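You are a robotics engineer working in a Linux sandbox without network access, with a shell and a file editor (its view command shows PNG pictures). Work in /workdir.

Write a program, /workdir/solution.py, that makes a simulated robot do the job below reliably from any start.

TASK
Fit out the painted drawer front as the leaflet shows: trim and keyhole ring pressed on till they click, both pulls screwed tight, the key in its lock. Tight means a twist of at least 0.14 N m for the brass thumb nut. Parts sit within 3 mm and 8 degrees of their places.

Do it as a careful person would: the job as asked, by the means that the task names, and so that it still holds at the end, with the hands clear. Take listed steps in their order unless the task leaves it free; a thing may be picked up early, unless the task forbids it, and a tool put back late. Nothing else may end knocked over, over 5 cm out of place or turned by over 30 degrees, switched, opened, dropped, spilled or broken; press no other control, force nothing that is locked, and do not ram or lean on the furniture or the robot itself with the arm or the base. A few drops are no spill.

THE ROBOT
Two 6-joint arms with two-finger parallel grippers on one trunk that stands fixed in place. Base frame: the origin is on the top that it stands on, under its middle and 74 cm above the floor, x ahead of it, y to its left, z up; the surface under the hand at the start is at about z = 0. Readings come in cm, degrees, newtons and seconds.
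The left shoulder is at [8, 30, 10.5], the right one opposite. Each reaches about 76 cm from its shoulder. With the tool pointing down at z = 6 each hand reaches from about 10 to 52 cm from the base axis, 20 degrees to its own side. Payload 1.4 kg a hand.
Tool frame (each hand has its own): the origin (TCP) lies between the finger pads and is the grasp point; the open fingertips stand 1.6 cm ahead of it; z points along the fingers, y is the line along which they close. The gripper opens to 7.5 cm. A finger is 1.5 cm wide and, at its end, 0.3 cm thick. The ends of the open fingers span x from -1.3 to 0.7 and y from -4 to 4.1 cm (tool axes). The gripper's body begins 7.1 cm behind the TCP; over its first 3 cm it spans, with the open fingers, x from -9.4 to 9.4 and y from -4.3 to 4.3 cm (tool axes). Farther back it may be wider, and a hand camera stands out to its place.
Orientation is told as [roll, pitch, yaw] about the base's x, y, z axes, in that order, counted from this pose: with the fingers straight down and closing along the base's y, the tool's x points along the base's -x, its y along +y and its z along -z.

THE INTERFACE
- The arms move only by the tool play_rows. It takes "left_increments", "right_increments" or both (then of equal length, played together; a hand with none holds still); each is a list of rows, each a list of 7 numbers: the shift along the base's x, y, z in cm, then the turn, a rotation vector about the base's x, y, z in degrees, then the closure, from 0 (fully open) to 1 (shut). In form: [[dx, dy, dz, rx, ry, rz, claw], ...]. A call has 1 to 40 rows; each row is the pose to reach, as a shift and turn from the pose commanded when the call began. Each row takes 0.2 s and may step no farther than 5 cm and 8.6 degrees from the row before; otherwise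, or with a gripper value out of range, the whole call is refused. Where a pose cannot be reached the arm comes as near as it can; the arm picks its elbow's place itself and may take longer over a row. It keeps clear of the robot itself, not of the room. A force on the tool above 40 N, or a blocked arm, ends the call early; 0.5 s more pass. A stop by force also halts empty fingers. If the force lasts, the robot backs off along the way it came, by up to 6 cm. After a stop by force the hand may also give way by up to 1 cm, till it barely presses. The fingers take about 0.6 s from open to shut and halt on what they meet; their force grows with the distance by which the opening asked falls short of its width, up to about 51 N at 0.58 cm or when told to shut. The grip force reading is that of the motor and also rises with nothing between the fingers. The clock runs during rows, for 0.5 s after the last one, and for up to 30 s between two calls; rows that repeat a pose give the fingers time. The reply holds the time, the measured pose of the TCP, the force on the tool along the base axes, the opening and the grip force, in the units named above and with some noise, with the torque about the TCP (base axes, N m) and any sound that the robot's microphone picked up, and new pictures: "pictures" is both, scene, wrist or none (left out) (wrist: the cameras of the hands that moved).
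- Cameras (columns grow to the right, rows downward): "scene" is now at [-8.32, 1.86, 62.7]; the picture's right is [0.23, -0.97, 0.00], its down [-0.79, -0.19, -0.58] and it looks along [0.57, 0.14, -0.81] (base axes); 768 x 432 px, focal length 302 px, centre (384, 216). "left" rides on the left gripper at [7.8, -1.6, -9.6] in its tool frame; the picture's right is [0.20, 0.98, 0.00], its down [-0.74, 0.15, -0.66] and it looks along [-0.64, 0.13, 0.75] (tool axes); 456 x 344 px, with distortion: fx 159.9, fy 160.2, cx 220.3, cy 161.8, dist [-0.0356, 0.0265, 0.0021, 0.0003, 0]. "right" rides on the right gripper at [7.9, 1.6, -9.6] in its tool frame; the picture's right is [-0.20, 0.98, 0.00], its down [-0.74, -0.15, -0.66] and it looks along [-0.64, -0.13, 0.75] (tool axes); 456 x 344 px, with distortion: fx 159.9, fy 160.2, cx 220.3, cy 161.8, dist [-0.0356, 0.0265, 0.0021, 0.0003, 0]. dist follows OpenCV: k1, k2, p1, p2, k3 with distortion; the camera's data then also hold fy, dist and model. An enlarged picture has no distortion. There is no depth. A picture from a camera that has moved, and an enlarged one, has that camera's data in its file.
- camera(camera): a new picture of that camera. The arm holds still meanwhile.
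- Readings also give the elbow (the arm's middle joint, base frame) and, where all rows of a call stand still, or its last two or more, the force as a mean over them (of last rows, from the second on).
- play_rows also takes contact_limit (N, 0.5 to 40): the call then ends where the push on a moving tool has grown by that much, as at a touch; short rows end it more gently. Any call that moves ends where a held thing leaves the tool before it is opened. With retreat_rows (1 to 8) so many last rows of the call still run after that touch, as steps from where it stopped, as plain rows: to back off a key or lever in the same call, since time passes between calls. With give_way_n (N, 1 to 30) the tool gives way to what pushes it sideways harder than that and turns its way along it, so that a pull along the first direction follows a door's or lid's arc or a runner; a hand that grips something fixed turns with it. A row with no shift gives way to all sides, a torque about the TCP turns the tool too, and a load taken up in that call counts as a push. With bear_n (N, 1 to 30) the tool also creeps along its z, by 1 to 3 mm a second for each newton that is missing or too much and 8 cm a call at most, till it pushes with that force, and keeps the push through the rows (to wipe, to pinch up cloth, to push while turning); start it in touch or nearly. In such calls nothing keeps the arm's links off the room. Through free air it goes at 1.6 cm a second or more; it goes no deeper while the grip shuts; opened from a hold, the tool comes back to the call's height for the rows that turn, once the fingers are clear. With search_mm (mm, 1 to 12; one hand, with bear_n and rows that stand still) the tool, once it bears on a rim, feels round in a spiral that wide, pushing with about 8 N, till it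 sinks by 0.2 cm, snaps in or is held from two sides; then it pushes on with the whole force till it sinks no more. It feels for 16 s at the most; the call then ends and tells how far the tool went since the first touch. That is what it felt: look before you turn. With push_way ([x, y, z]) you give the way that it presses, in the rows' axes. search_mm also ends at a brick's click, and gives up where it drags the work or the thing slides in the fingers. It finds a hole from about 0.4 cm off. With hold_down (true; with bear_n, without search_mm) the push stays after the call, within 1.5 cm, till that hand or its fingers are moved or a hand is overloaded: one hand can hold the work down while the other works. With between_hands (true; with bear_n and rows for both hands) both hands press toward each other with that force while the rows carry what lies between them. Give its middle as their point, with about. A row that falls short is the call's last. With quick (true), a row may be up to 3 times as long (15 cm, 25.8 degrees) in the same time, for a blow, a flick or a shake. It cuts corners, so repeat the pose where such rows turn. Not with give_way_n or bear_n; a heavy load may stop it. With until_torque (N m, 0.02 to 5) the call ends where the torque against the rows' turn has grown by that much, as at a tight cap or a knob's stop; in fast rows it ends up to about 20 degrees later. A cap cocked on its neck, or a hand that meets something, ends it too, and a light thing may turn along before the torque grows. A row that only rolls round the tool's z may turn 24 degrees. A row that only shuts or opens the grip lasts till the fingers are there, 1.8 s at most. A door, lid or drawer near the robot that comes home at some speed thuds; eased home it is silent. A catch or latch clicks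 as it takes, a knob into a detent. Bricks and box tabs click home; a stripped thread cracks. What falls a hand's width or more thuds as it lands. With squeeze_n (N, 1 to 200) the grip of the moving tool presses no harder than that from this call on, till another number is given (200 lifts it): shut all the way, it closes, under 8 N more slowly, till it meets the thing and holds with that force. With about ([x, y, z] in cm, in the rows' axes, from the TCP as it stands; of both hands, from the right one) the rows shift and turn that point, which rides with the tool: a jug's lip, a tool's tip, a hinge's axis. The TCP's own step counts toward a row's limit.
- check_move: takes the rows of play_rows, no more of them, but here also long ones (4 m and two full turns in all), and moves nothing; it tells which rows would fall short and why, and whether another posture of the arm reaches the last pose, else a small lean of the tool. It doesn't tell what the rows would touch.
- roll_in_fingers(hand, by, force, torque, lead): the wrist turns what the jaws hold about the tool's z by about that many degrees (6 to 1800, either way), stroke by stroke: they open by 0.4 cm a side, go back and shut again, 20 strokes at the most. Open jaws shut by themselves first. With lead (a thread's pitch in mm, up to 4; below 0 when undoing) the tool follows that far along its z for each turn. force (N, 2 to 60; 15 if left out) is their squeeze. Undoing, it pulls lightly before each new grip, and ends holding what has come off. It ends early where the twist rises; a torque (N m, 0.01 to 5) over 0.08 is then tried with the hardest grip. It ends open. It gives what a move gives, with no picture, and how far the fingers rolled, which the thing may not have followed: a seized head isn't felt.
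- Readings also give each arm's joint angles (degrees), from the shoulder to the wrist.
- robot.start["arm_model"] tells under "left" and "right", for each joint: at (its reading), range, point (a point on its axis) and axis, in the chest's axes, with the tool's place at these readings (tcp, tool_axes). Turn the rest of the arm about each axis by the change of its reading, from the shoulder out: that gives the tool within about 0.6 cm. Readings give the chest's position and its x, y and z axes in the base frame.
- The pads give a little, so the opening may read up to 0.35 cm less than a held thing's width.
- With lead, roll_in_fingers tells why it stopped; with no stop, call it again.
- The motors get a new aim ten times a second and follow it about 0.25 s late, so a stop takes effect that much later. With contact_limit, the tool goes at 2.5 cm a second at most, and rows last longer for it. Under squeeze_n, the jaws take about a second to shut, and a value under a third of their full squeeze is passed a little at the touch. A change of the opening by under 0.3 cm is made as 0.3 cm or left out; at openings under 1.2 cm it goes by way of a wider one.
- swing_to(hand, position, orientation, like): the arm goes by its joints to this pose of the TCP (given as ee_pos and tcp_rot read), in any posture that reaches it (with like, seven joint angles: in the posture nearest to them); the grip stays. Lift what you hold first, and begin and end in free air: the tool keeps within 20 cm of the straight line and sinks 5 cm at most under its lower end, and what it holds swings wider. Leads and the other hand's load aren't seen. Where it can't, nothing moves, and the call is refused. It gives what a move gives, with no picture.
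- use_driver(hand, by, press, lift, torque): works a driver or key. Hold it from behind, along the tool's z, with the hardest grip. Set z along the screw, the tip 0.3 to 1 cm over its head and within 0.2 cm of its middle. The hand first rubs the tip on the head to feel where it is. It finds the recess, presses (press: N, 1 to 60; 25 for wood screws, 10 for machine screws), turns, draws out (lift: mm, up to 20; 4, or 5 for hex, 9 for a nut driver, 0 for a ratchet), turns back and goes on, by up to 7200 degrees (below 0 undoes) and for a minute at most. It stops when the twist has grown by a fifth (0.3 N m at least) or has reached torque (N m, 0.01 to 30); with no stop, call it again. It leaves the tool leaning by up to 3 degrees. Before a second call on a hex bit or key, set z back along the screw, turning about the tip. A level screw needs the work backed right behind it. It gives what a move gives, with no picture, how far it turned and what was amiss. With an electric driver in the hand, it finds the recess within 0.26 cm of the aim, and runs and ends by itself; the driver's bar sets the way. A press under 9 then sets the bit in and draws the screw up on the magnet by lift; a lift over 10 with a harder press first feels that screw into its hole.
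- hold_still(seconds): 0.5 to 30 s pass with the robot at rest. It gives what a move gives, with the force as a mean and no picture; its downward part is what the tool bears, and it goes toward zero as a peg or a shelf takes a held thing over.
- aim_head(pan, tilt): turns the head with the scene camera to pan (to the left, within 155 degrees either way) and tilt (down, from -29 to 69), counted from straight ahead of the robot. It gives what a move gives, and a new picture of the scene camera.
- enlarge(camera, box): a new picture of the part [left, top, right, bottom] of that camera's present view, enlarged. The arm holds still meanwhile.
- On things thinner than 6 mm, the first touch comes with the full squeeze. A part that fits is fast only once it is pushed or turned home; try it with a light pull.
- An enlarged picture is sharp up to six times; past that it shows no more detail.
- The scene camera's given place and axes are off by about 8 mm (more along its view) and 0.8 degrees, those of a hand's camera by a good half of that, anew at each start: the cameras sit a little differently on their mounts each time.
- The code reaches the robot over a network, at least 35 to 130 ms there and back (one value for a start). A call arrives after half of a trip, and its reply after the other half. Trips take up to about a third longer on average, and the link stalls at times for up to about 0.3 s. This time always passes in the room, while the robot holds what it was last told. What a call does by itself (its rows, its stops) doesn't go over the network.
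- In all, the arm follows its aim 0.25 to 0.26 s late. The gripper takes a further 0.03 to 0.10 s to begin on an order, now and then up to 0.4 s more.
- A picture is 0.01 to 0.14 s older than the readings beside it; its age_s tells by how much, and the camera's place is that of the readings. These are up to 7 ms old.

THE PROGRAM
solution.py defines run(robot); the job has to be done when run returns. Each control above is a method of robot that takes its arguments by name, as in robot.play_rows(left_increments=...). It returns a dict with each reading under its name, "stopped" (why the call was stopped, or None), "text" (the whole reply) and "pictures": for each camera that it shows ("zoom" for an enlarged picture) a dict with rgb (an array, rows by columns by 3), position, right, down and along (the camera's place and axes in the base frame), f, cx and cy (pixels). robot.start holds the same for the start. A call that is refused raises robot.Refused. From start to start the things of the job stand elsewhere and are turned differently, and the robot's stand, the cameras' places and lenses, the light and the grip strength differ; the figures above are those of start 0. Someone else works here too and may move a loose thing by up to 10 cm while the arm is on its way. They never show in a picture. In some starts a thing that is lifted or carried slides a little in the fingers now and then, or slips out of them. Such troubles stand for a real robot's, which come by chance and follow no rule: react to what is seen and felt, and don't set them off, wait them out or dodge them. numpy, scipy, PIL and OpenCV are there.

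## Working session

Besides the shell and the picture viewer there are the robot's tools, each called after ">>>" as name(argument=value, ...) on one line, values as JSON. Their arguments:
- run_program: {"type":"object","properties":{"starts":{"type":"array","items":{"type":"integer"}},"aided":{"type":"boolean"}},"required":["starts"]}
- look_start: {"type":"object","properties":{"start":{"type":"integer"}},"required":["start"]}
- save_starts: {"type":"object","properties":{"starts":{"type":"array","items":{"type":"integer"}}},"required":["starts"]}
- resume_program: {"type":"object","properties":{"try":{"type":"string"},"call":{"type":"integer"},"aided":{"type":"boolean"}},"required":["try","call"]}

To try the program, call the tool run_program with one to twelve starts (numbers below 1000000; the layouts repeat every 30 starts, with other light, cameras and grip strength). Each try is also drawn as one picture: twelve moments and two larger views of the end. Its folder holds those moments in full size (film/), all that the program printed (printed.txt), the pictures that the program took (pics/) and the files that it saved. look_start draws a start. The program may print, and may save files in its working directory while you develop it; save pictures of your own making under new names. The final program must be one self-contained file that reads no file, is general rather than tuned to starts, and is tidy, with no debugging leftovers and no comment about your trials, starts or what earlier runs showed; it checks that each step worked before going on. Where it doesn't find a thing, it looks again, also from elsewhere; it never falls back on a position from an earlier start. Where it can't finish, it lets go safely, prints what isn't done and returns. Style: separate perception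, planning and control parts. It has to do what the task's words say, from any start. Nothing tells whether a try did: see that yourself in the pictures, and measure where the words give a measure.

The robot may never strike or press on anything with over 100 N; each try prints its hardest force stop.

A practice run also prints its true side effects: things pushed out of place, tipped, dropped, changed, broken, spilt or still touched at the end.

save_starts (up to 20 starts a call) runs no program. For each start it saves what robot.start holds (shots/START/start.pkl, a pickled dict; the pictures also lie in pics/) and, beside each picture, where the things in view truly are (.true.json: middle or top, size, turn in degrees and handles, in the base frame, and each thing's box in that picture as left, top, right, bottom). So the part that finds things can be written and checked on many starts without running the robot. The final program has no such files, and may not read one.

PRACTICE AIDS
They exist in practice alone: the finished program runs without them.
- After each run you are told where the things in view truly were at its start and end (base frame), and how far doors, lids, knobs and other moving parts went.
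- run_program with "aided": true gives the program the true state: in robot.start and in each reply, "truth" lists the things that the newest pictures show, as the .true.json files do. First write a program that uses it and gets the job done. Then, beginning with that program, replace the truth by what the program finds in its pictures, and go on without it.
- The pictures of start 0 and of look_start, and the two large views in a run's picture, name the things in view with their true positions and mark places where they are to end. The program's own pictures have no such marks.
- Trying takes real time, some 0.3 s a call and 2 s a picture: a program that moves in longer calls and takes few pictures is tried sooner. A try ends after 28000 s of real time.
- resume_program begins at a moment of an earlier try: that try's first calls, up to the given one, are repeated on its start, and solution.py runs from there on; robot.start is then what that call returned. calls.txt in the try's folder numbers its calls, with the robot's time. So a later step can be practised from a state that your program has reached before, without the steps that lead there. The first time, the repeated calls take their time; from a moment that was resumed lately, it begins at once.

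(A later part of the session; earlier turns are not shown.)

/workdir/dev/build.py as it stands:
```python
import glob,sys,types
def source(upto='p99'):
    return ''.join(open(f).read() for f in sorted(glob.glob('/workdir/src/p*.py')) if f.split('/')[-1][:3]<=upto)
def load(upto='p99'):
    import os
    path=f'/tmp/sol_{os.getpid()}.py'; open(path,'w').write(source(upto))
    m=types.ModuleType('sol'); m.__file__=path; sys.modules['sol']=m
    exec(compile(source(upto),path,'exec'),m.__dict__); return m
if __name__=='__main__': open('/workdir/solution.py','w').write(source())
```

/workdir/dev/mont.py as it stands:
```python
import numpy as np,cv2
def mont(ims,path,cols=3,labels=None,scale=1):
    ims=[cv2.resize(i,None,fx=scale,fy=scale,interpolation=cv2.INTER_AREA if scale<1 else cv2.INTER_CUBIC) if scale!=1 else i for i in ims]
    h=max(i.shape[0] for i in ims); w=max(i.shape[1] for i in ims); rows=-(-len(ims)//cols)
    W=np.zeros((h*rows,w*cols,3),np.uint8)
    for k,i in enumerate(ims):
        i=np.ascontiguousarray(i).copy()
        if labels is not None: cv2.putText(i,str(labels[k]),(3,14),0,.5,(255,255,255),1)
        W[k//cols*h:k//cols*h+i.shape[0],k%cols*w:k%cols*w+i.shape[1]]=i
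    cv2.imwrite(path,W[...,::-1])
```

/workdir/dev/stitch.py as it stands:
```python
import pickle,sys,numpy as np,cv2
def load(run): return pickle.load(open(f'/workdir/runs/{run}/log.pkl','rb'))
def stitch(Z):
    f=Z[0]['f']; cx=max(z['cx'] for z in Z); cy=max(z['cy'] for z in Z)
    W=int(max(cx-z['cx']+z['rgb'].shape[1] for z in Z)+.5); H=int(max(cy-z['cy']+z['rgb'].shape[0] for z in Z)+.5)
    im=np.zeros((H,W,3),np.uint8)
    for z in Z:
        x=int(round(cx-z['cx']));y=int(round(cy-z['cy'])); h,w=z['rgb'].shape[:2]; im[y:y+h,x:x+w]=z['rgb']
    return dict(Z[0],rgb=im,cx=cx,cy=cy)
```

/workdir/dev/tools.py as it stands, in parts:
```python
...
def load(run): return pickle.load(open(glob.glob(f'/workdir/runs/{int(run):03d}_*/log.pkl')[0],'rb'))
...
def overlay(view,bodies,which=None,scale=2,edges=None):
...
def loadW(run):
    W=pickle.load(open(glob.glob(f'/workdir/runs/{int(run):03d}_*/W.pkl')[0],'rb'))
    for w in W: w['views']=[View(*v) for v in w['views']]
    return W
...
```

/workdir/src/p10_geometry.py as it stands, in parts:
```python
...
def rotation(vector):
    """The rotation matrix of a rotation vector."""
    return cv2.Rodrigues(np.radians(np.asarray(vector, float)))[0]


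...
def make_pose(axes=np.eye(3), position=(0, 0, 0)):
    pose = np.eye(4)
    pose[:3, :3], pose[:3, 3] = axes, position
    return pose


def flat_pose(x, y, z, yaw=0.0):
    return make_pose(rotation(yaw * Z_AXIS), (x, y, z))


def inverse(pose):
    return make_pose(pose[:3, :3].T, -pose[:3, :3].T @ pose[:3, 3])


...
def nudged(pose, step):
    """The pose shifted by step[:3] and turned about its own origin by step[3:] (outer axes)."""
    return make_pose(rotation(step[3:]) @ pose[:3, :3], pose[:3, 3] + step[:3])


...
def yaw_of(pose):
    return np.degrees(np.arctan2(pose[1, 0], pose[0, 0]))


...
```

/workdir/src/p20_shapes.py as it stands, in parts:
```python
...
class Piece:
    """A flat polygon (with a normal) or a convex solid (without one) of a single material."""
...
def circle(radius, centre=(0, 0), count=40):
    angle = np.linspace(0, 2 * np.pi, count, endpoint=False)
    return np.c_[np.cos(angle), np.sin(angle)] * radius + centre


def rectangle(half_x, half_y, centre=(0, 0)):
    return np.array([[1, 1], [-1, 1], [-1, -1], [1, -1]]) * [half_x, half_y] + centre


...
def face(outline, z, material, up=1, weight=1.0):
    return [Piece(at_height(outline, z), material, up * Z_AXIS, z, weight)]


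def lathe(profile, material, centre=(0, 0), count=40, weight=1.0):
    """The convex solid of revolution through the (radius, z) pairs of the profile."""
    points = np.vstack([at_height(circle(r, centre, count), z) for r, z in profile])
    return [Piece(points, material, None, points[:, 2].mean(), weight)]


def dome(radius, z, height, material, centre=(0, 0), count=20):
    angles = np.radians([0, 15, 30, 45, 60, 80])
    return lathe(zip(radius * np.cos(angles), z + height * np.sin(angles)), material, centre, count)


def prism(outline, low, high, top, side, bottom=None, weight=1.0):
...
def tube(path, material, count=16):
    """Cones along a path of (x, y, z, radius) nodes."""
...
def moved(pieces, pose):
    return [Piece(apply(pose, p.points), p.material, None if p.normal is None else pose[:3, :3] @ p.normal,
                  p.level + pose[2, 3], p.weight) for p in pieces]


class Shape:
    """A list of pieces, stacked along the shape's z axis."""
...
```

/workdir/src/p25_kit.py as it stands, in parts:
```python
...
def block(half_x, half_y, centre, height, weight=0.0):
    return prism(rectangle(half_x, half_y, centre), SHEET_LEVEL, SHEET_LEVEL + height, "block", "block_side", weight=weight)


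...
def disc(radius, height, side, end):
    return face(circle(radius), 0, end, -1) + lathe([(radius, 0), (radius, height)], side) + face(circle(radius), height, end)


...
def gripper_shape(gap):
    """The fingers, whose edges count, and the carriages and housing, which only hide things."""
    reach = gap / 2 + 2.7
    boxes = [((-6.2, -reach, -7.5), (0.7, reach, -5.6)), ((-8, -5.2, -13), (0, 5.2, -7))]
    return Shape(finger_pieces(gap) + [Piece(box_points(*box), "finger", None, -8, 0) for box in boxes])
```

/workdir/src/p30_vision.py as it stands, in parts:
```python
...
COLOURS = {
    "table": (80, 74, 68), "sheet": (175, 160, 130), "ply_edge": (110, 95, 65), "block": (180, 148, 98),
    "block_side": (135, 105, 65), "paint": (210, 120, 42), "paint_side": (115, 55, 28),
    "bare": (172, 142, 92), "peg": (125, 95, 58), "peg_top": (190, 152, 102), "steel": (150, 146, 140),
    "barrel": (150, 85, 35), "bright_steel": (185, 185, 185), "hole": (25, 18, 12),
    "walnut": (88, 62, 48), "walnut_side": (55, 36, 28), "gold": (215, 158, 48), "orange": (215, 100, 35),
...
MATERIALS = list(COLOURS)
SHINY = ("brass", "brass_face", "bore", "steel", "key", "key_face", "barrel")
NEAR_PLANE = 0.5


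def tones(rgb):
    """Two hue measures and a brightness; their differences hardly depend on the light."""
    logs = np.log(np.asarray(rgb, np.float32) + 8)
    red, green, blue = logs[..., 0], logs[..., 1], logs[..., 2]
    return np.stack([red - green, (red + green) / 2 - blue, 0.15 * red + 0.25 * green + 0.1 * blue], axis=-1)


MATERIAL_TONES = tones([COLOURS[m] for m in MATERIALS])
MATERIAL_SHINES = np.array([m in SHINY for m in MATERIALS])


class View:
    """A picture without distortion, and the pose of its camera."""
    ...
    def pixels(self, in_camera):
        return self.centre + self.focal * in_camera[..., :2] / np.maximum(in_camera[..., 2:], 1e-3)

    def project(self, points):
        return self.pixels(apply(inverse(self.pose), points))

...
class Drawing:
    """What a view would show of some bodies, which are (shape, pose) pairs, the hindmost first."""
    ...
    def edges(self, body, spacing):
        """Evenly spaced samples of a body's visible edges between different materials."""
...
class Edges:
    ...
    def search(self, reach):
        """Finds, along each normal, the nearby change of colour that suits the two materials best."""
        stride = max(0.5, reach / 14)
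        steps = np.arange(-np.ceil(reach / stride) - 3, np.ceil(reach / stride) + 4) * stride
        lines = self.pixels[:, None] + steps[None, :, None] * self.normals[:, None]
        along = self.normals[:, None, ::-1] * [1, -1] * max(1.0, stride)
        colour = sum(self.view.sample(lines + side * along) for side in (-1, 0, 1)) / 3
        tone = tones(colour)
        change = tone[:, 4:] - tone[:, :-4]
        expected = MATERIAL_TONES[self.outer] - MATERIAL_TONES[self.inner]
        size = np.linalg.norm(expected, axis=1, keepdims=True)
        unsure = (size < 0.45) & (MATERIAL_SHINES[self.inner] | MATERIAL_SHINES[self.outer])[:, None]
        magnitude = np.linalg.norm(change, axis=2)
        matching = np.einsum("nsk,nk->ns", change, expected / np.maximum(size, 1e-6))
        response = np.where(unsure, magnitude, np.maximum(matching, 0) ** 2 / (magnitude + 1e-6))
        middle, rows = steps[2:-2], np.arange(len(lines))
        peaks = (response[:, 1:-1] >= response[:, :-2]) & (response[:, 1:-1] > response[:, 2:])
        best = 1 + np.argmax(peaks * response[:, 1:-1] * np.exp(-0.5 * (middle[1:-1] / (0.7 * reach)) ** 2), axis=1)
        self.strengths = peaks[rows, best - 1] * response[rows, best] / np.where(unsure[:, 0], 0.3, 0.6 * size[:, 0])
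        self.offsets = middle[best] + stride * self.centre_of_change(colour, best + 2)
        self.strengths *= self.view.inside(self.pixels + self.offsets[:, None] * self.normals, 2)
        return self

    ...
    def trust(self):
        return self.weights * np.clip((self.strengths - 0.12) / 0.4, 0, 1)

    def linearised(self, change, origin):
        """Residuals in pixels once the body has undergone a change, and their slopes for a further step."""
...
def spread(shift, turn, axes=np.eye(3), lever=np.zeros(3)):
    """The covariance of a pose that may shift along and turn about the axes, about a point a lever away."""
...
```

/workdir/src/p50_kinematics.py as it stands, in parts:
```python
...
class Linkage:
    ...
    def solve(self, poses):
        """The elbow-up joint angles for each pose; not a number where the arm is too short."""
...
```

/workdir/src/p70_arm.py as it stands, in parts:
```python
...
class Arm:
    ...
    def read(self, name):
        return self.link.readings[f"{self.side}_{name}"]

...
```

```bash
cd /workdir; python3 - <<'E'
import re
s=open('src/p30_vision.py').read()
s=s.replace('''SHINY = ("brass", "brass_face", "bore", "steel", "key", "key_face", "barrel")
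''','''SHINY = ("brass", "brass_face", "bore", "steel", "key", "key_face", "barrel")
GROUNDS = ("table", "sheet", "block", "paint", "bare")
MIRROR_TINTS = {"brass": (0.25, 0.75, -0.2)}
''')
s=s.replace('''MATERIAL_TONES = tones([COLOURS[m] for m in MATERIALS])
MATERIAL_SHINES = np.array([m in SHINY for m in MATERIALS])
''','''def contrast(inner, outer):
    """The change of tones across an edge; zero where shine makes it unsure. Brass walls mirror the ground."""
    if inner in MIRROR_TINTS and outer in GROUNDS:
        return -np.array(MIRROR_TINTS[inner])
    change = tones(COLOURS[outer]) - tones(COLOURS[inner])
    return 0 * change if np.linalg.norm(change) < 0.45 and (inner in SHINY or outer in SHINY) else change


CONTRASTS = np.array([[contrast(inner, outer) for outer in MATERIALS] for inner in MATERIALS])
''')
s=s.replace('''        expected = MATERIAL_TONES[self.outer] - MATERIAL_TONES[self.inner]
        size = np.linalg.norm(expected, axis=1, keepdims=True)
        unsure = (size < 0.45) & (MATERIAL_SHINES[self.inner] | MATERIAL_SHINES[self.outer])[:, None]
''','''        expected = CONTRASTS[self.inner, self.outer]
        size = np.linalg.norm(expected, axis=1, keepdims=True)
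        unsure = size == 0
''')
s=s.replace('''np.where(unsure[:, 0], 0.3, 0.6 * size[:, 0])''','''np.where(unsure, 0.3, 0.6 * size)[:, 0]''')
open('src/p30_vision.py','w').write(s)
E
cat > dev/ba2.py <<'E'
from tools import *
from scipy.spatial import cKDTree
def O(P): return type('o',(),P)
def adjust(groups,makers,P,sig,reach,d=.02,P0=None):
    """groups: dict(views, bodies=[(maker name, pose or name of a free pose)], front=[(shape, pose in camera frame)]). Cameras free."""
    keys=[(m,k) for m in P for k in P[m] if sig(m,k)>0]; n=len(keys); idx={k:i for i,k in enumerate(keys)}
    sg=np.array([sig(*k) for k in keys]); A=np.diag(1/sg**2); b=np.array([P0[m][k]-P[m][k] for m,k in keys])/sg**2
    def body(m,pose,Q):
        sh=makers[m](O(Q[m]))
        if isinstance(pose,str): q=Q[pose]; pose=flat_pose(q['x'],q['y'],q['z'],q['yaw']*10)
        return sh,pose
    cache={}
    def get(m,pose,key=None):
        c=(m,pose if isinstance(pose,str) else id(pose),key)
        if c not in cache:
            Q=P if key is None else {**P,key[0]:{**P[key[0]],key[1]:P[key[0]][key[1]]+d}}
            cache[c]=body(m,pose,Q)
        return cache[c]
    keep=[];tot=[]
    for g in groups:
        R=[];J=[];W=[]; cam=g['views'][0].pose
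        bl=g['bodies'][:2]+sorted(g['bodies'][2:],key=lambda x:-np.linalg.norm(get(*x)[1][:3,3]-cam[:3,3]))
        g['drawn']=bodies=[get(*x) for x in bl]+[(s,cam@p) for s,p in g['front']]
        for v in g['views']:
            dr=Drawing(v,bodies)
            for bi,(m,pose) in enumerate(bl):
                e=dr.edges(bi,3.0)
                if e is None or len(e.points)<8: continue
                e.search(max(2,reach*v.focal/900)); r,j=e.linearised(np.eye(4),cam[:3,3]); jp=np.zeros((len(r),n))
                for key in keys:
                    if key[0]!=m and not(isinstance(pose,str) and key[0]==pose): continue
                    f=Drawing(v,[get(m,pose,key)]); f.materials[0]=MATERIALS.index('finger'); f=f.edges(0,1.0)
                    if f is None: continue
                    dd,k=cKDTree(np.c_[f.pixels,f.normals*8,f.inner*50]).query(np.c_[e.pixels,e.normals*8,e.inner*50])
                    x=((f.pixels[k]-e.pixels)*(e.normals+f.normals[k])/2).sum(1); jp[:,idx[key]]=np.where((dd<3.5)&(np.abs(x)>1e-3),x/d,0)
                R.append(r);J.append(np.c_[j,jp]);W.append(e.trust()/(1+(r/(.35*max(2,reach*v.focal/900)))**2)**2)
        r,Jm,w=map(np.concatenate,(R,J,W))
        N=Jm.T@(Jm*w[:,None]); rhs=-Jm.T@(w*r); N[:6,:6]+=np.linalg.inv(spread(.1,.3))
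        Ni=np.linalg.inv(N[:6,:6]); A+=N[6:,6:]-N[6:,:6]@Ni@N[:6,6:]; b+=rhs[6:]-N[6:,:6]@Ni@rhs[:6]
        keep.append((Ni,N[:6,6:],rhs[:6])); tot.append(np.sqrt((w*r*r).sum()/w.sum()))
    x=np.linalg.solve(A,b); sd=np.sqrt(np.diag(np.linalg.inv(A)))
    for (m,k),v in zip(keys,x): P[m][k]+=v
    for g,kp in zip(groups,keep):
        st=kp[0]@(kp[2]-kp[1]@x); c=g['views'][0].pose; at=make_pose(position=c[:3,3]); new=inverse(nudged(at,st)@inverse(at))@c
        for v in g['views']: v.pose=new
    print('rms',np.round(tot,2),flush=True)
    return dict(zip(keys,sd))
E
cat > dev/m9.py <<'E'
from ba2 import *
import copy
Z=-2.0
def sheet(g):
    o=[[g.x0,-g.hy],[g.x1,-g.hy],[g.x1,g.hy],[g.x0,g.hy]]
    p=prism(o,TABLE_LEVEL,Z,'sheet','ply_edge',weight=0)[:-1]+face(np.array(o),Z,'sheet',weight=.5)
    for s in SIGNS:
        p+=block(g.rx,g.ry,(g.rcx,s*33.5),g.rh,.3)
        for t in SIGNS:
            p+=block(.6,2.5,(s*9.6,t*21.5),1.0)+block(2.5,.6,(s*6.5,t*24.6),1.0)
            p+=block(g.px,g.py,(-7.2,s*34.5+t*g.pcy),.8,.3)
    return Shape(p+block(g.kb,g.kb,(20.3,-38.5),g.kh,.5))
def mould(n):
    def f(g):
        p=prism(rectangle(g.w,n/2-g.e),0,g.h,'walnut','walnut_side')
        for y in np.arange(n)-n/2+.5: p+=dome(g.b,g.bz,g.bh,'gold',(0,y))
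        return Shape(p)
    return f
def rosette(g):
    p=S.disc(g.r,g.h,'walnut_side','walnut')+dome(g.c,g.h,g.ch,'orange')
    for c in circle(g.rb,count=8): p+=dome(g.b,g.h,g.bh,'gold',c)
    return Shape(p)
def leaf(side):
    return lambda g: Shape(prism(np.array([(getattr(g,f'x{i}'),side*getattr(g,f'y{i}')) for i in range(20)]),0,g.h,'teal','teal_side'))
def ring(g): return Shape(S.disc(g.r,g.h,'brass','brass_face')+face(circle(g.ri),g.h,'bore'))
def nut(g): return Shape(lathe([(g.r,0),(g.r,g.h),(g.r2,g.h2)],'brass')+lathe([(g.r2,g.h2),(g.r3,g.h3),(g.r4,g.h4),(.05,2.4)],'brass'))
def plate(g):
    q=np.array([(getattr(g,f'x{i}'),getattr(g,f'y{i}')) for i in range(7)])
    half=np.vstack([[[g.w,0]],q,[[0,g.l]],q[::-1]*[-1,1]]); p=prism(np.vstack([half,-half]),0,g.h,'brass_face','brass')
    for s in SIGNS: p+=face(circle(g.hr,(0,s*3.2)),g.h,'bore')
    boss=dome(1.0,g.h,1.4-g.h,'brass_face')[0]
    return Shape(p+[Piece(boss.points*[1,1.55,1],boss.material,None,boss.level,0)])
def bail(g):
    p=moved(lathe([(g.kr2,-g.kl2),(g.kr,-g.kl),(g.kr,g.kl),(g.kr2,g.kl2)],'brass'),make_pose(rotation([90,0,0]),(g.kx,0,g.kz)))
    for s in SIGNS:
        p+=tube([(-.7,s*3.2,g.kz,g.r0),(g.x1,s*g.y1,g.kz,g.r1),(g.x2,s*g.y2,g.kz,g.r2),(g.x3,s*g.y3,g.kz,g.r3),(g.x4,s*g.y4,g.kz,g.r4),(g.kx,s*g.kl2,g.kz,g.r4)],'brass')
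        p+=moved(S.disc(g.er,g.eh,'brass','brass_face')+face(circle(g.hr),g.eh,'bore'),flat_pose(0,s*3.2,0))
    return Shape(p)
def key(g):
    bow=S.disc(g.r,2*g.t,'key','key_face')+face(circle(g.ri),2*g.t,'sheet')+face(circle(g.ri),0,'sheet',-1)
    return Shape(lathe([(g.sr,2.0),(g.sr,g.z-g.r)],'key')+moved(bow,make_pose(rotation([0,90,0]),(-g.t,0,g.z))))
makers=dict(sheet=sheet,board=lambda g:BOARD,long=mould(40),short=mould(10),rosette=rosette,leaf=leaf(1),rleaf=leaf(-1),ring=ring,nut=nut,plate=plate,bail=bail,key=key)
M=dict(w=.79,e=.02,h=1.02,b=.41,bz=1.02,bh=.4)
LF={**{f'x{i}':p[0] for i,p in enumerate(LEAF_OUTLINE)},**{f'y{i}':p[1] for i,p in enumerate(LEAF_OUTLINE)},'h':1.1}
P=dict(sheet=dict(x0=-10.65,x1=22.2,hy=41.95,rx=.75,ry=4.25,rcx=1.1,rh=.45,px=2.3,py=.28,pcy=2.15,kb=1.4,kh=2.0),board={},long=dict(M),short=dict(M),
 rosette=dict(r=1.69,h=1.05,rb=.975,b=.366,bh=.4,c=.48,ch=.45),leaf=dict(LF),rleaf=dict(LF),ring=dict(r=1.29,h=.85,ri=.62),
 nut=dict(r=1.08,h=1.0,r2=.68,h2=1.5,r3=.65,h3=1.9,r4=.45,h4=2.25),
 plate={**{f'x{i}':p[0] for i,p in enumerate(PLATE_QUARTER)},**{f'y{i}':p[1] for i,p in enumerate(PLATE_QUARTER)},'h':.45,'w':1.9,'l':6,'hr':.35},
 bail=dict(r0=.26,x1=-1.62,y1=3.3,r1=.28,x2=-2.7,y2=3.61,r2=.37,x3=-3.8,y3=3.09,r3=.47,x4=-4.15,y4=1.94,r4=.385,kx=-4.3,kz=.3,kl=.68,kl2=1.17,kr=.77,kr2=.46,er=.85,eh=.59,hr=.36),
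 key=dict(r=1.18,t=.24,z=4.58,ri=.6,sr=.24))
start=dict(l1=('long',14.6,0,Z,0),l2=('long',19.4,0,Z,0),s1=('short',10.8,29,Z,0),r1=('rosette',19.3,25,Z,0),r2=('rosette',20.1,31.5,Z,0),r3=('rosette',20.1,-31.5,Z,0),
  f1=('leaf',8.1,38.5,Z,0),f2=('rleaf',8.1,-38.5,Z,0),g=('ring',20.3,38.45,Z,0),n1=('nut',15.3,39,Z,0),p1=('plate',-7.2,34.5,Z+.8,0),b1=('bail',1.05,33.5,Z+.47,0),k=('key',20.3,-38.5,Z,0),
  L=('long',7.1,0,0,0),SS=('short',0,22.1,0,9),RR=('rosette',7.1,22.1,0,0),F=('leaf',.55,4.43,0,0),G=('ring',.4,0,.3,0),PP=('plate',1.6,13.5,0,-.1),B=('bail',1.6,13.5,.5,0))
for k,(m,x,y,z,a) in start.items(): P['@'+k]=dict(x=x,y=y,z=z,yaw=a)
def sig(m,k):
    if m=='rleaf' : return .1 if k=='h' else .02
    if m[0]!='@': return .1
    if k=='z': return .2 if m in('@G','@B','@b1') else 0
    return .03 if k!='yaw' else .05 if m not in ('@g','@G','@n1') else 0
def bodies(names): return [('sheet',np.eye(4)),('board',np.eye(4))]+[(start[k][0],'@'+k) for k in names]
if __name__=='__main__':
    V={k:View(*v) for k,v in pickle.load(open('/workdir/pics/V7.pkl','rb')).items()}
    W13,W12=loadW(13),loadW(12)
    mL=inverse(W13[0]['views'][0].pose)@W13[0]['tool']; mR=inverse(W13[44]['views'][0].pose)@W13[44]['tool']
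    loose=[k for k in start if k.islower()]
    G=[dict(views=[V[i] for i in ids],bodies=bodies(loose),front=[(gripper_shape(7.5),mL if ids[0]<50 or ids[0]==64 else mR)]) for ids in
       [(3,4,5),(8,9,10,11),(14,15,16,17,18,19),(22,23,24),(27,28),(36,37,38,39),(42,43,44),(47,),(50,51),(54,55,56),(59,60,61),(64,)]]
    def add(w,names): G.append(dict(views=w['views'],bodies=bodies(names),front=[(gripper_shape(w['gap']),inverse(w['views'][0].pose)@w['tool'])]))
    for i in (0,2): add(W13[i],loose)
    rest=[k for k in loose if k!='g']
    add(W13[15],rest+['G'])
    for i in (16,18): add(W13[i],rest+['G'])
    rest.remove('p1'); add(W13[29],rest+['G','PP'])
    for i in (30,32): add(W13[i],rest+['G','PP'])
    rest.remove('b1'); add(W13[43],rest+['G','PP','B'])
    for i in (44,46,60,62): add(W13[i],rest)
    cur=list(loose); swap={'long moulding':('l1','L'),'short moulding':('s1','SS'),'rosette':('r1','RR'),'left leaf':('f1','F')}
    for i,w in enumerate(W12):
        if w['tag']!='part': continue
        if w['pose'][2,3]>-1:
            a,b=swap[w['kind']]; cur=[k for k in cur if k!=a]+[b]; print(i,w['kind'],w['pose'][:3,3].round(2),yaw_of(w['pose']))
            P['@'+b]['yaw']=round(yaw_of(w['pose'])/45)*4.5
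            add(w,cur)
        elif W12[i-1]['tag']!='part' or W12[i+1]['tag']!='part' or i==0: add(w,cur)
    P0=copy.deepcopy(P)
    for r in (14,9,6,4,3,3): sd=adjust(G,makers,P,sig,r,P0=P0)
    for m in P: print(m,' '.join(f'{k}={v:.3f}' for k,v in P[m].items()))
    pickle.dump((P,[([(v.rgb,v.focal,v.centre,v.pose) for v in g['views']],[([ (p.points,p.material,p.normal,p.level,p.weight) for p in s.pieces],q) for s,q in g['drawn']]) for g in G]),open('/workdir/pics/m9.pkl','wb'))
E
cd dev; time python3 m9.py
```

```text
13 long moulding [ 7.08 -0.07 -0.01] -0.109303090723524
29 short moulding [ 0.06 22.09 -0.06] 90.08459045120472
45 rosette [ 7.12 22.09 -0.05] -0.49875124879105204
59 left leaf [0.56 4.42 0.02] -0.042628057014319584
rms [1.58 1.24 1.58 1.58 1.15 0.73 0.84 0.31 1.24 2.85 1.29 0.33 1.79 1.77 0.92 1.05 1.05 0.57 1.19 1.38 0.69 1.39 1.23 1.64 1.61 0.67 0.6  0.67 0.65 0.61 1.32 1.05 1.16
 0.49]
rms [0.9  0.94 1.42 1.32 0.52 0.5  0.61 0.25 0.55 1.36 0.76 0.26 0.56 0.58 0.48 0.56 0.56 0.35 0.42 0.55 0.4  0.6  0.56 0.7  0.71 0.32 0.33 0.37 0.42 0.41 0.59 0.66 0.44
 0.31]
rms [0.37 0.38 0.56 0.59 0.29 0.36 0.5  0.25 0.38 0.52 0.38 0.25 0.39 0.4  0.36 0.39 0.42 0.3  0.31 0.36 0.31 0.44 0.45 0.48 0.48 0.26 0.26 0.3  0.32 0.35 0.48 0.51 0.3
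 0.3 ]
rms [0.32 0.31 0.43 0.38 0.24 0.29 0.41 0.25 0.31 0.39 0.31 0.25 0.35 0.35 0.29 0.32 0.36 0.27 0.27 0.32 0.26 0.36 0.36 0.39 0.37 0.23 0.23 0.26 0.29 0.31 0.38 0.4  0.26
 0.28]
rms [0.29 0.28 0.35 0.33 0.23 0.26 0.35 0.25 0.28 0.34 0.27 0.25 0.33 0.32 0.25 0.31 0.34 0.27 0.26 0.31 0.25 0.32 0.32 0.33 0.32 0.23 0.22 0.26 0.29 0.3  0.31 0.34 0.25
 0.27]
rms [0.29 0.27 0.34 0.31 0.23 0.26 0.35 0.25 0.27 0.34 0.27 0.25 0.32 0.29 0.25 0.29 0.32 0.26 0.26 0.31 0.25 0.32 0.31 0.33 0.31 0.22 0.22 0.25 0.29 0.3  0.3  0.33 0.25
 0.26]
sheet x0=-10.655 x1=22.211 hy=41.924 rx=0.795 ry=4.294 rcx=1.115 rh=0.434 px=2.079 py=0.290 pcy=2.199 kb=1.402 kh=1.983
board 
long w=0.788 e=0.010 h=1.021 b=0.432 bz=1.079 bh=0.359
short w=0.780 e=-0.009 h=1.038 b=0.431 bz=1.102 bh=0.316
rosette r=1.691 h=1.082 rb=0.968 b=0.351 bh=0.476 c=0.466 ch=0.596
leaf x0=3.577 x1=2.118 x2=1.883 x3=0.803 x4=0.288 x5=-0.599 x6=-1.211 x7=-1.899 x8=-2.415 x9=-3.195 x10=-3.493 x11=-2.270 x12=-1.322 x13=-0.801 x14=0.183 x15=0.807 x16=1.485 x17=2.112 x18=2.489 x19=2.993 y0=1.739 y1=1.554 y2=2.131 y3=1.661 y4=2.132 y5=1.460 y6=1.722 y7=0.861 y8=0.921 y9=-0.144 y10=-1.344 y11=-2.034 y12=-1.635 y13=-2.115 y14=-1.443 y15=-1.704 y16=-0.843 y17=-0.896 y18=0.053 y19=0.263 h=1.110
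rleaf x0=3.531 x1=2.073 x2=1.865 x3=0.786 x4=0.276 x5=-0.616 x6=-1.219 x7=-1.908 x8=-2.419 x9=-3.202 x10=-3.487 x11=-2.313 x12=-1.312 x13=-0.817 x14=0.169 x15=0.781 x16=1.460 x17=2.072 x18=2.465 x19=2.957 y0=1.717 y1=1.525 y2=2.115 y3=1.628 y4=2.107 y5=1.432 y6=1.705 y7=0.839 y8=0.906 y9=-0.172 y10=-1.350 y11=-2.036 y12=-1.639 y13=-2.137 y14=-1.449 y15=-1.724 y16=-0.859 y17=-0.921 y18=0.044 y19=0.257 h=1.107
ring r=1.294 h=0.900 ri=0.621
nut r=1.119 h=1.001 r2=0.782 h2=1.496 r3=0.604 h3=2.033 r4=0.562 h4=2.073
plate x0=1.398 x1=1.692 x2=1.198 x3=1.677 x4=1.194 x5=1.278 x6=0.566 y0=0.595 y1=1.426 y2=2.209 y3=3.118 y4=3.990 y5=4.724 y6=5.419 h=0.467 w=1.882 l=5.996 hr=0.350
bail r0=0.268 x1=-1.564 y1=3.290 r1=0.275 x2=-2.711 y2=3.607 r2=0.367 x3=-3.804 y3=3.102 r3=0.466 x4=-4.160 y4=1.950 r4=0.386 kx=-4.299 kz=0.313 kl=0.676 kl2=1.161 kr=0.770 kr2=0.466 er=0.848 eh=0.597 hr=0.359
key r=1.203 t=0.230 z=4.587 ri=0.600 sr=0.235
@l1 x=14.605 y=-0.044 z=-2.000 yaw=-0.006
@l2 x=19.419 y=-0.056 z=-2.000 yaw=-0.004
@s1 x=10.820 y=29.019 z=-2.000 yaw=-0.009
@r1 x=19.308 y=25.010 z=-2.000 yaw=0.008
@r2 x=20.102 y=31.511 z=-2.000 yaw=0.007
@r3 x=20.086 y=-31.527 z=-2.000 yaw=-0.000
@f1 x=8.128 y=38.551 z=-2.000 yaw=-0.007
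@f2 x=8.144 y=-38.583 z=-2.000 yaw=-0.005
@g x=20.311 y=38.493 z=-2.000 yaw=0.000
@n1 x=15.358 y=39.016 z=-2.000 yaw=0.000
@p1 x=-7.194 y=34.502 z=-1.200 yaw=0.009
@b1 x=1.003 y=33.502 z=-1.501 yaw=0.005
@k x=20.328 y=-38.503 z=-2.000 yaw=-0.049
@L x=7.111 y=-0.067 z=0.000 yaw=-0.001
@SS x=-0.042 y=22.110 z=0.000 yaw=8.994
@RR x=7.105 y=22.113 z=0.000 yaw=-0.022
@F x=0.560 y=4.408 z=0.000 yaw=-0.005
@G x=0.416 y=-0.020 z=0.272 yaw=0.000
@PP x=1.614 y=13.515 z=0.000 yaw=-0.086
@B x=1.671 y=13.539 z=0.507 yaw=0.002
real	0m50.901s
user	1m11.411s
sys	0m0.953s
```

```bash
cd /workdir; cat > dev/t.py <<'E'
from tools import *
P,G=pickle.load(open('/workdir/pics/m9.pkl','rb'))
def ov(g,k):
    vs,bs=G[g]; v=View(*vs[k]); b=[(Shape([Piece(*p) for p in s]),q) for s,q in bs]
    return overlay(v,b,range(len(b)-1),scale=1)
ims=[ov(*x) for x in [(2,2),(2,3),(2,4),(2,5),(3,2),(4,1),(8,1),(9,1),(15,1),(17,1),(20,1),(23,1)]]
mont(ims,'/workdir/pics/w.png',4)
E
cd dev; python3 t.py
```

```text
(no output)
```

View /workdir/pics/w.png

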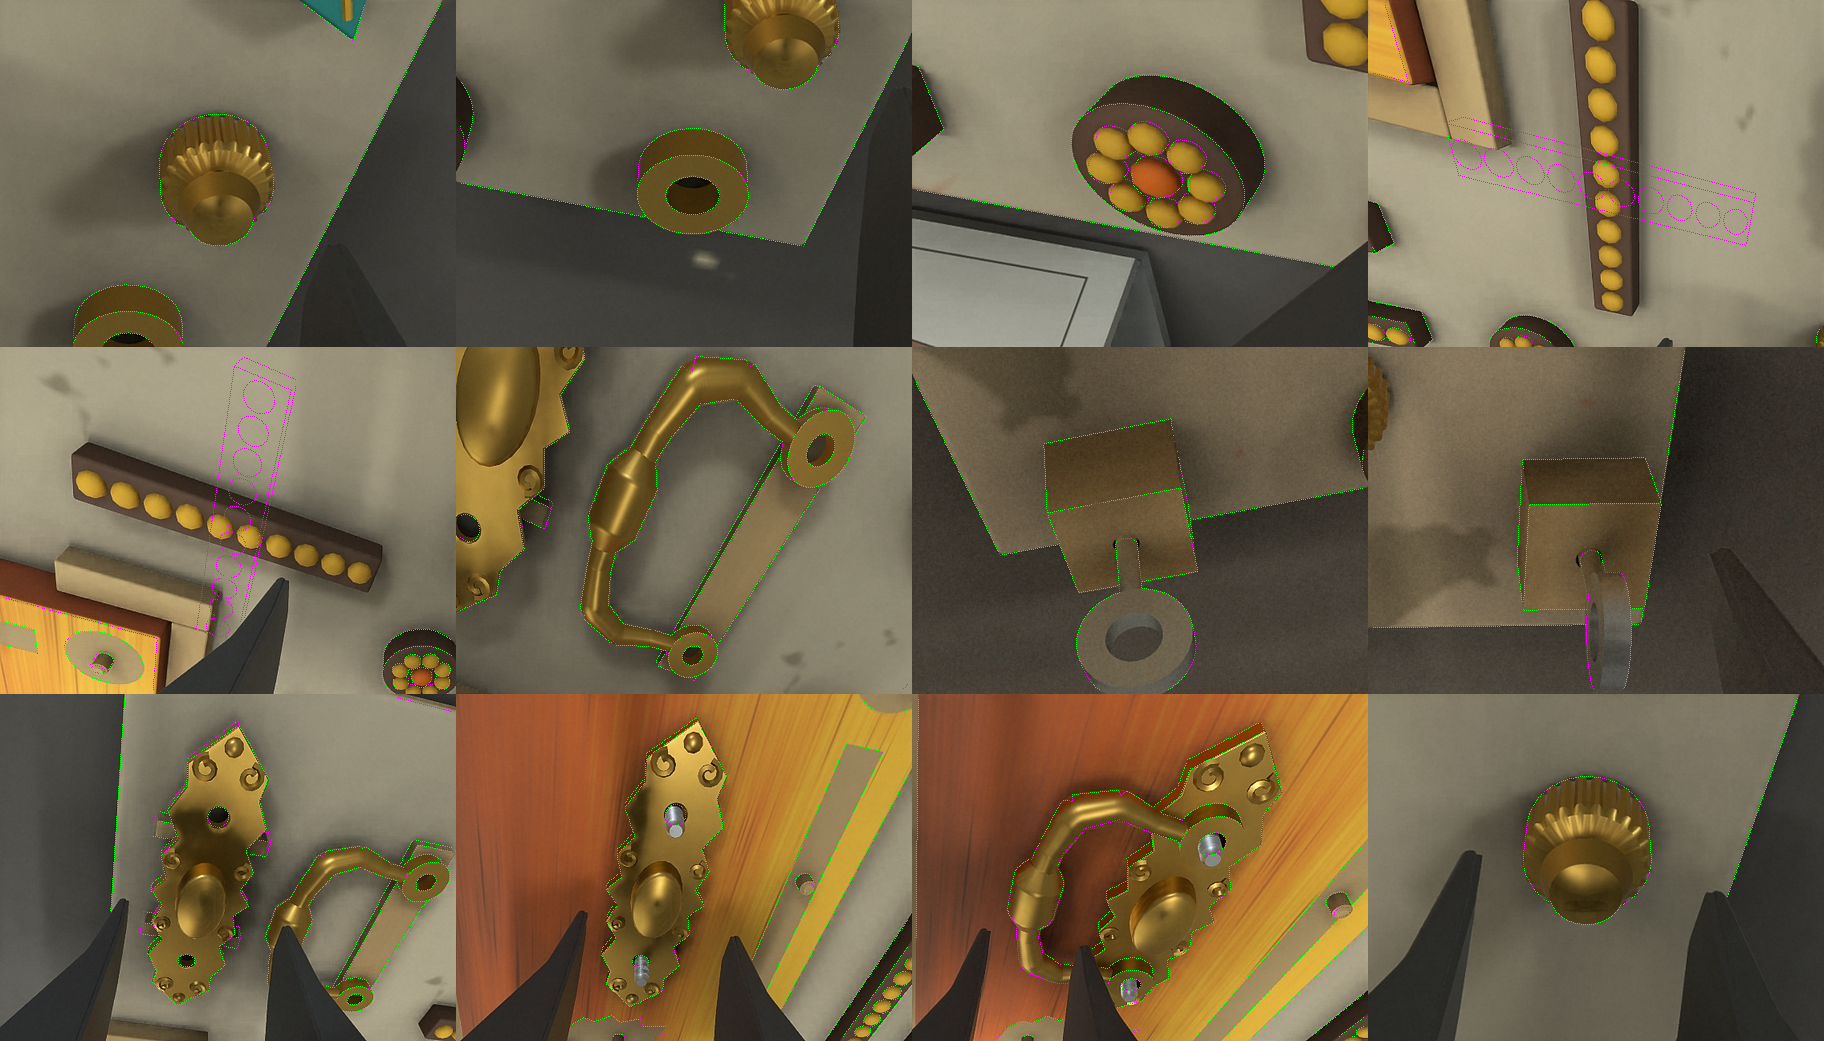

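```bash
cd /workdir; cat > dev/t.py <<'E'
from tools import *
L=load(7)
V={k:View(*v) for k,v in pickle.load(open('/workdir/pics/V7.pkl','rb')).items()}
W=loadW(13)
ims=[]
def crop(v,p,r):
    u=v.project(np.array(p,float)); s=r*v.focal/np.linalg.norm(v.pose[:3,3]-p)
    return cv2.warpAffine(v.rgb,np.array([[250/s,0,250-u[0]*250/s],[0,250/s,250-u[1]*250/s]]),(500,500),flags=cv2.INTER_CUBIC)
ims=[crop(V[16],(15.3,39,-.8),1.8),crop(W[62]['views'][1],(15.3,39,-.8),1.8),crop(W[71]['views'][1],(1.6,16.7,2.8),2.2),crop(V[31],(1.8,47.4,-2.4),3),crop(V[18],(19.3,25,-1.2),2),crop(V[24],(10.8,29,-1.2),2)]
for i,(n,k,o) in enumerate(L):
    if n=='enlarge' and i not in V: print(i,k,end=';')
mont(ims,'/workdir/pics/w.png',3)
E
cd dev; python3 t.py
```

```text
(no output)
```

View /workdir/pics/w.png

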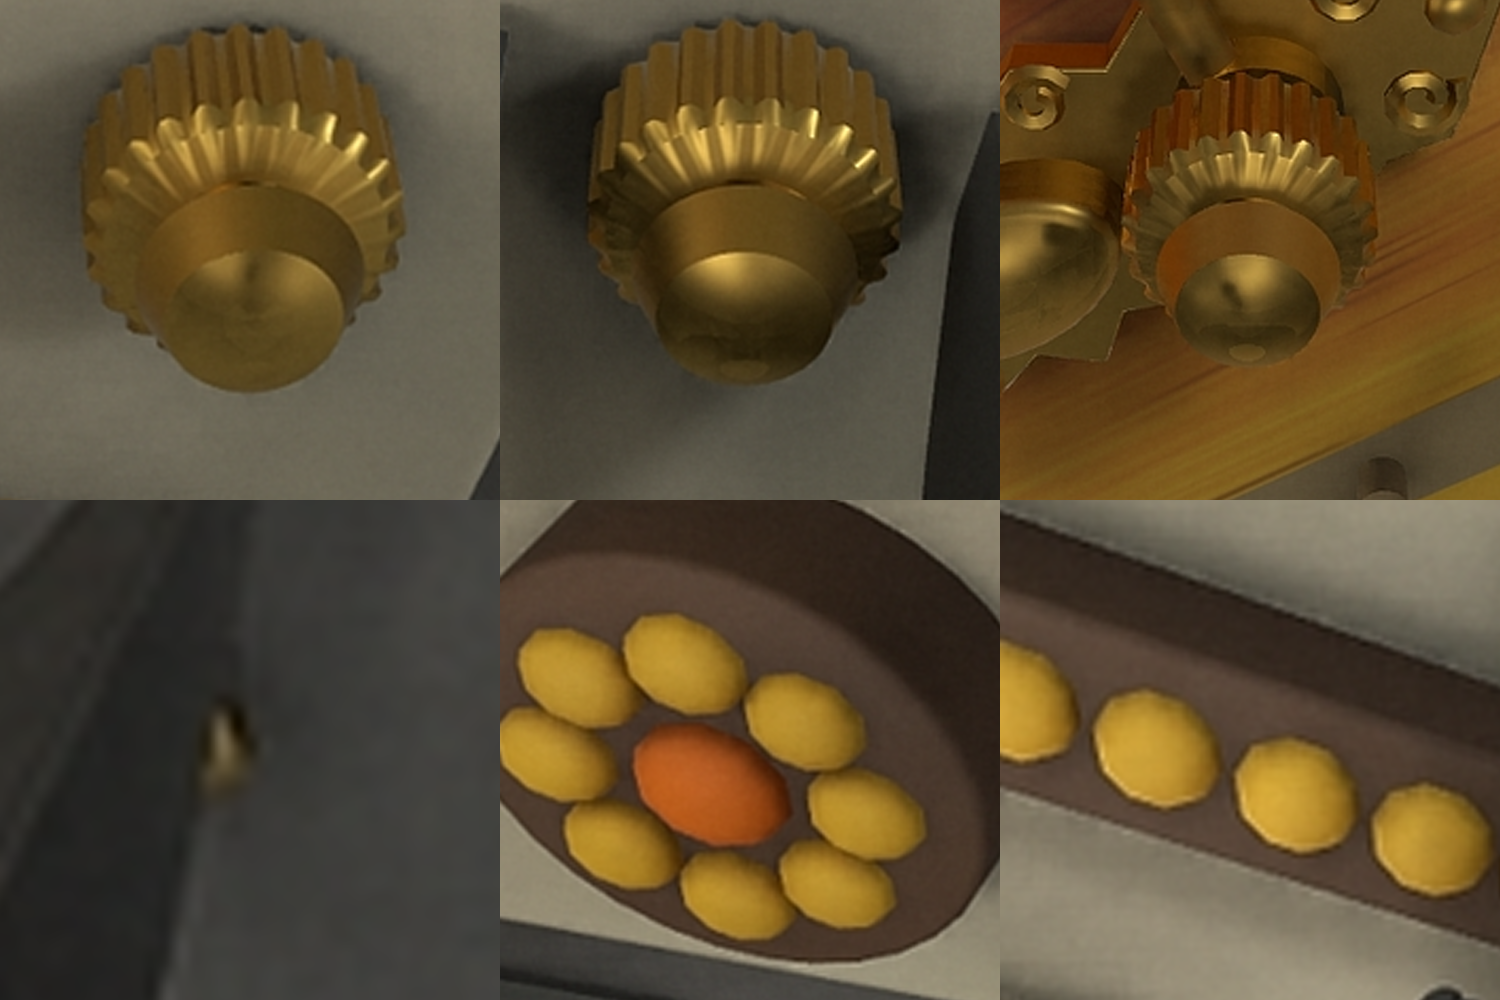

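```bash
cd /workdir/dev; python3 - <<'E'
s=open('m9.py').read()
s=s.replace("def mould(n):","""def bead(r,z,h,m,c=(0,0)):
    a=np.radians([-50,-25,0,25,50,75]); return lathe(zip(r*np.cos(a),z+h*np.sin(a)),m,c,16)
def mould(n):""")
s=s.replace("dome(g.b,g.bz,g.bh,'gold',(0,y))","bead(g.b,g.bz,g.bh,'gold',(0,y))")
s=s.replace("dome(g.c,g.h,g.ch,'orange')","bead(g.c,g.cz,g.ch,'orange')").replace("dome(g.b,g.h,g.bh,'gold',c)","bead(g.b,g.bz,g.bh,'gold',c)")
s=s.replace("M=dict(w=.79,e=.02,h=1.02,b=.41,bz=1.02,bh=.4)","M=dict(w=.79,e=.0,h=1.02,b=.43,bz=1.15,bh=.27)")
s=s.replace("b=.366,bh=.4,c=.48,ch=.45)","b=.37,bz=1.2,bh=.24,c=.48,cz=1.22,ch=.25)")
s=s.replace("def nut(g): return Shape(lathe([(g.r,0),(g.r,g.h),(g.r2,g.h2)],'brass')+lathe([(g.r2,g.h2),(g.r3,g.h3),(g.r4,g.h4),(.05,2.4)],'brass'))",
"def nut(g): return Shape(lathe([(g.r,g.h0),(g.r,g.h)],'brass')+lathe([(g.r2,g.h2),(g.r3,g.h3)],'bore')+lathe([(g.r3,g.h3),(.12,2.4)],'brass_face'))")
s=s.replace("nut=dict(r=1.08,h=1.0,r2=.68,h2=1.5,r3=.65,h3=1.9,r4=.45,h4=2.25)","nut=dict(r=1.08,h0=0.02,h=1.1,r2=.72,h2=1.55,r3=.53,h3=2.15)")
s=s.replace("s1=('short',10.8,29,Z,0)","s1=('short',10.8,29,Z,9)").replace("'bail',1.05,33.5,Z+.47","'bail',1.0,33.5,Z+.5").replace("'h':.45,","'h':.48,").replace("h=.85,ri","h=.9,ri").replace("'ring',20.3,38.45","'ring',20.3,38.5")
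s=s.replace("rest=[k for k in loose if k!='g']","rest=[k for k in loose if k!='g']; start['N']=('nut',1.6,16.7,1.6,0); P['@N']=dict(x=1.6,y=16.7,z=1.6,yaw=0)")
s=s.replace("    cur=list(loose)","    add(W13[71],['G','PP','B','N'])\n    cur=list(loose)").replace("('@G','@B','@b1')","('@G','@B','@b1','@N')").replace("('@g','@G','@n1')","('@g','@G','@n1','@N')")
open('m9.py','w').write(s)
E
python3 m9.py | tail -34 | cut -c1-400;  cat > t.py <<'E'
from tools import *
P,G=pickle.load(open('/workdir/pics/m9.pkl','rb'))
def ov(g,k):
    vs,bs=G[g]; v=View(*vs[k]); b=[(Shape([Piece(*p) for p in s]),q) for s,q in bs]
    return overlay(v,b,range(len(b)-1),scale=1)
ims=[ov(*x) for x in [(2,2),(2,4),(3,2),(24,1),(25,1),(27,1),(29,1),(32,1)]]
mont(ims,'/workdir/pics/w.png',4)
E
python3 t.py
```

```text
 0.24 0.27]
sheet x0=-10.664 x1=22.222 hy=41.934 rx=0.795 ry=4.286 rcx=1.108 rh=0.433 px=2.078 py=0.286 pcy=2.193 kb=1.403 kh=1.992
board 
long w=0.789 e=0.007 h=1.026 b=0.440 bz=1.134 bh=0.227
short w=0.783 e=0.014 h=1.028 b=0.435 bz=1.130 bh=0.199
rosette r=1.690 h=1.075 rb=0.982 b=0.368 bz=1.241 bh=0.182 c=0.481 cz=1.242 ch=0.234
leaf x0=3.584 x1=2.119 x2=1.885 x3=0.804 x4=0.291 x5=-0.595 x6=-1.212 x7=-1.901 x8=-2.418 x9=-3.197 x10=-3.497 x11=-2.268 x12=-1.321 x13=-0.804 x14=0.180 x15=0.808 x16=1.488 x17=2.114 x18=2.496 x19=3.001 y0=1.736 y1=1.553 y2=2.130 y3=1.659 y4=2.131 y5=1.461 y6=1.718 y7=0.859 y8=0.919 y9=-0.146 y10=-1.348 y11=-2.034 y12=-1.640 y13=-2.117 y14=-1.448 y15=-1.706 y16=-0.846 y17=-0.899 y18=0.052 y19=0.2
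rleaf x0=3.533 x1=2.076 x2=1.868 x3=0.787 x4=0.275 x5=-0.615 x6=-1.223 x7=-1.910 x8=-2.422 x9=-3.205 x10=-3.490 x11=-2.315 x12=-1.313 x13=-0.818 x14=0.169 x15=0.782 x16=1.461 x17=2.072 x18=2.467 x19=2.957 y0=1.718 y1=1.527 y2=2.118 y3=1.630 y4=2.109 y5=1.434 y6=1.706 y7=0.839 y8=0.907 y9=-0.171 y10=-1.352 y11=-2.039 y12=-1.641 y13=-2.138 y14=-1.452 y15=-1.724 y16=-0.860 y17=-0.924 y18=0.044 y19=0.
ring r=1.298 h=0.901 ri=0.622
nut r=1.136 h0=0.120 h=1.023 r2=0.794 h2=1.602 r3=0.606 h3=2.085
plate x0=1.400 x1=1.693 x2=1.195 x3=1.681 x4=1.188 x5=1.285 x6=0.570 y0=0.596 y1=1.420 y2=2.202 y3=3.118 y4=4.001 y5=4.710 y6=5.424 h=0.466 w=1.888 l=5.992 hr=0.356
bail r0=0.267 x1=-1.572 y1=3.290 r1=0.277 x2=-2.709 y2=3.607 r2=0.367 x3=-3.803 y3=3.100 r3=0.465 x4=-4.156 y4=1.952 r4=0.386 kx=-4.297 kz=0.310 kl=0.680 kl2=1.160 kr=0.770 kr2=0.467 er=0.848 eh=0.598 hr=0.358
key r=1.204 t=0.230 z=4.602 ri=0.603 sr=0.236
@l1 x=14.608 y=-0.041 z=-2.000 yaw=-0.007
@l2 x=19.424 y=-0.060 z=-2.000 yaw=-0.007
@s1 x=10.834 y=28.994 z=-2.000 yaw=9.002
@r1 x=19.322 y=25.007 z=-2.000 yaw=0.001
@r2 x=20.110 y=31.513 z=-2.000 yaw=0.002
@r3 x=20.084 y=-31.525 z=-2.000 yaw=-0.015
@f1 x=8.125 y=38.554 z=-2.000 yaw=-0.001
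@f2 x=8.134 y=-38.586 z=-2.000 yaw=-0.005
@g x=20.314 y=38.505 z=-2.000 yaw=0.000
@n1 x=15.327 y=39.007 z=-2.000 yaw=0.000
@p1 x=-7.204 y=34.492 z=-1.200 yaw=0.008
@b1 x=0.992 y=33.496 z=-1.497 yaw=0.005
@k x=20.325 y=-38.502 z=-2.000 yaw=-0.052
@L x=7.109 y=-0.065 z=0.000 yaw=0.001
@SS x=-0.027 y=22.114 z=0.000 yaw=8.999
@RR x=7.095 y=22.111 z=0.000 yaw=-0.040
@F x=0.561 y=4.410 z=0.000 yaw=-0.004
@G x=0.431 y=-0.032 z=0.241 yaw=0.000
@PP x=1.612 y=13.518 z=0.000 yaw=-0.087
@B x=1.672 y=13.533 z=0.504 yaw=0.008
@N x=1.605 y=16.689 z=1.597 yaw=0.000
```

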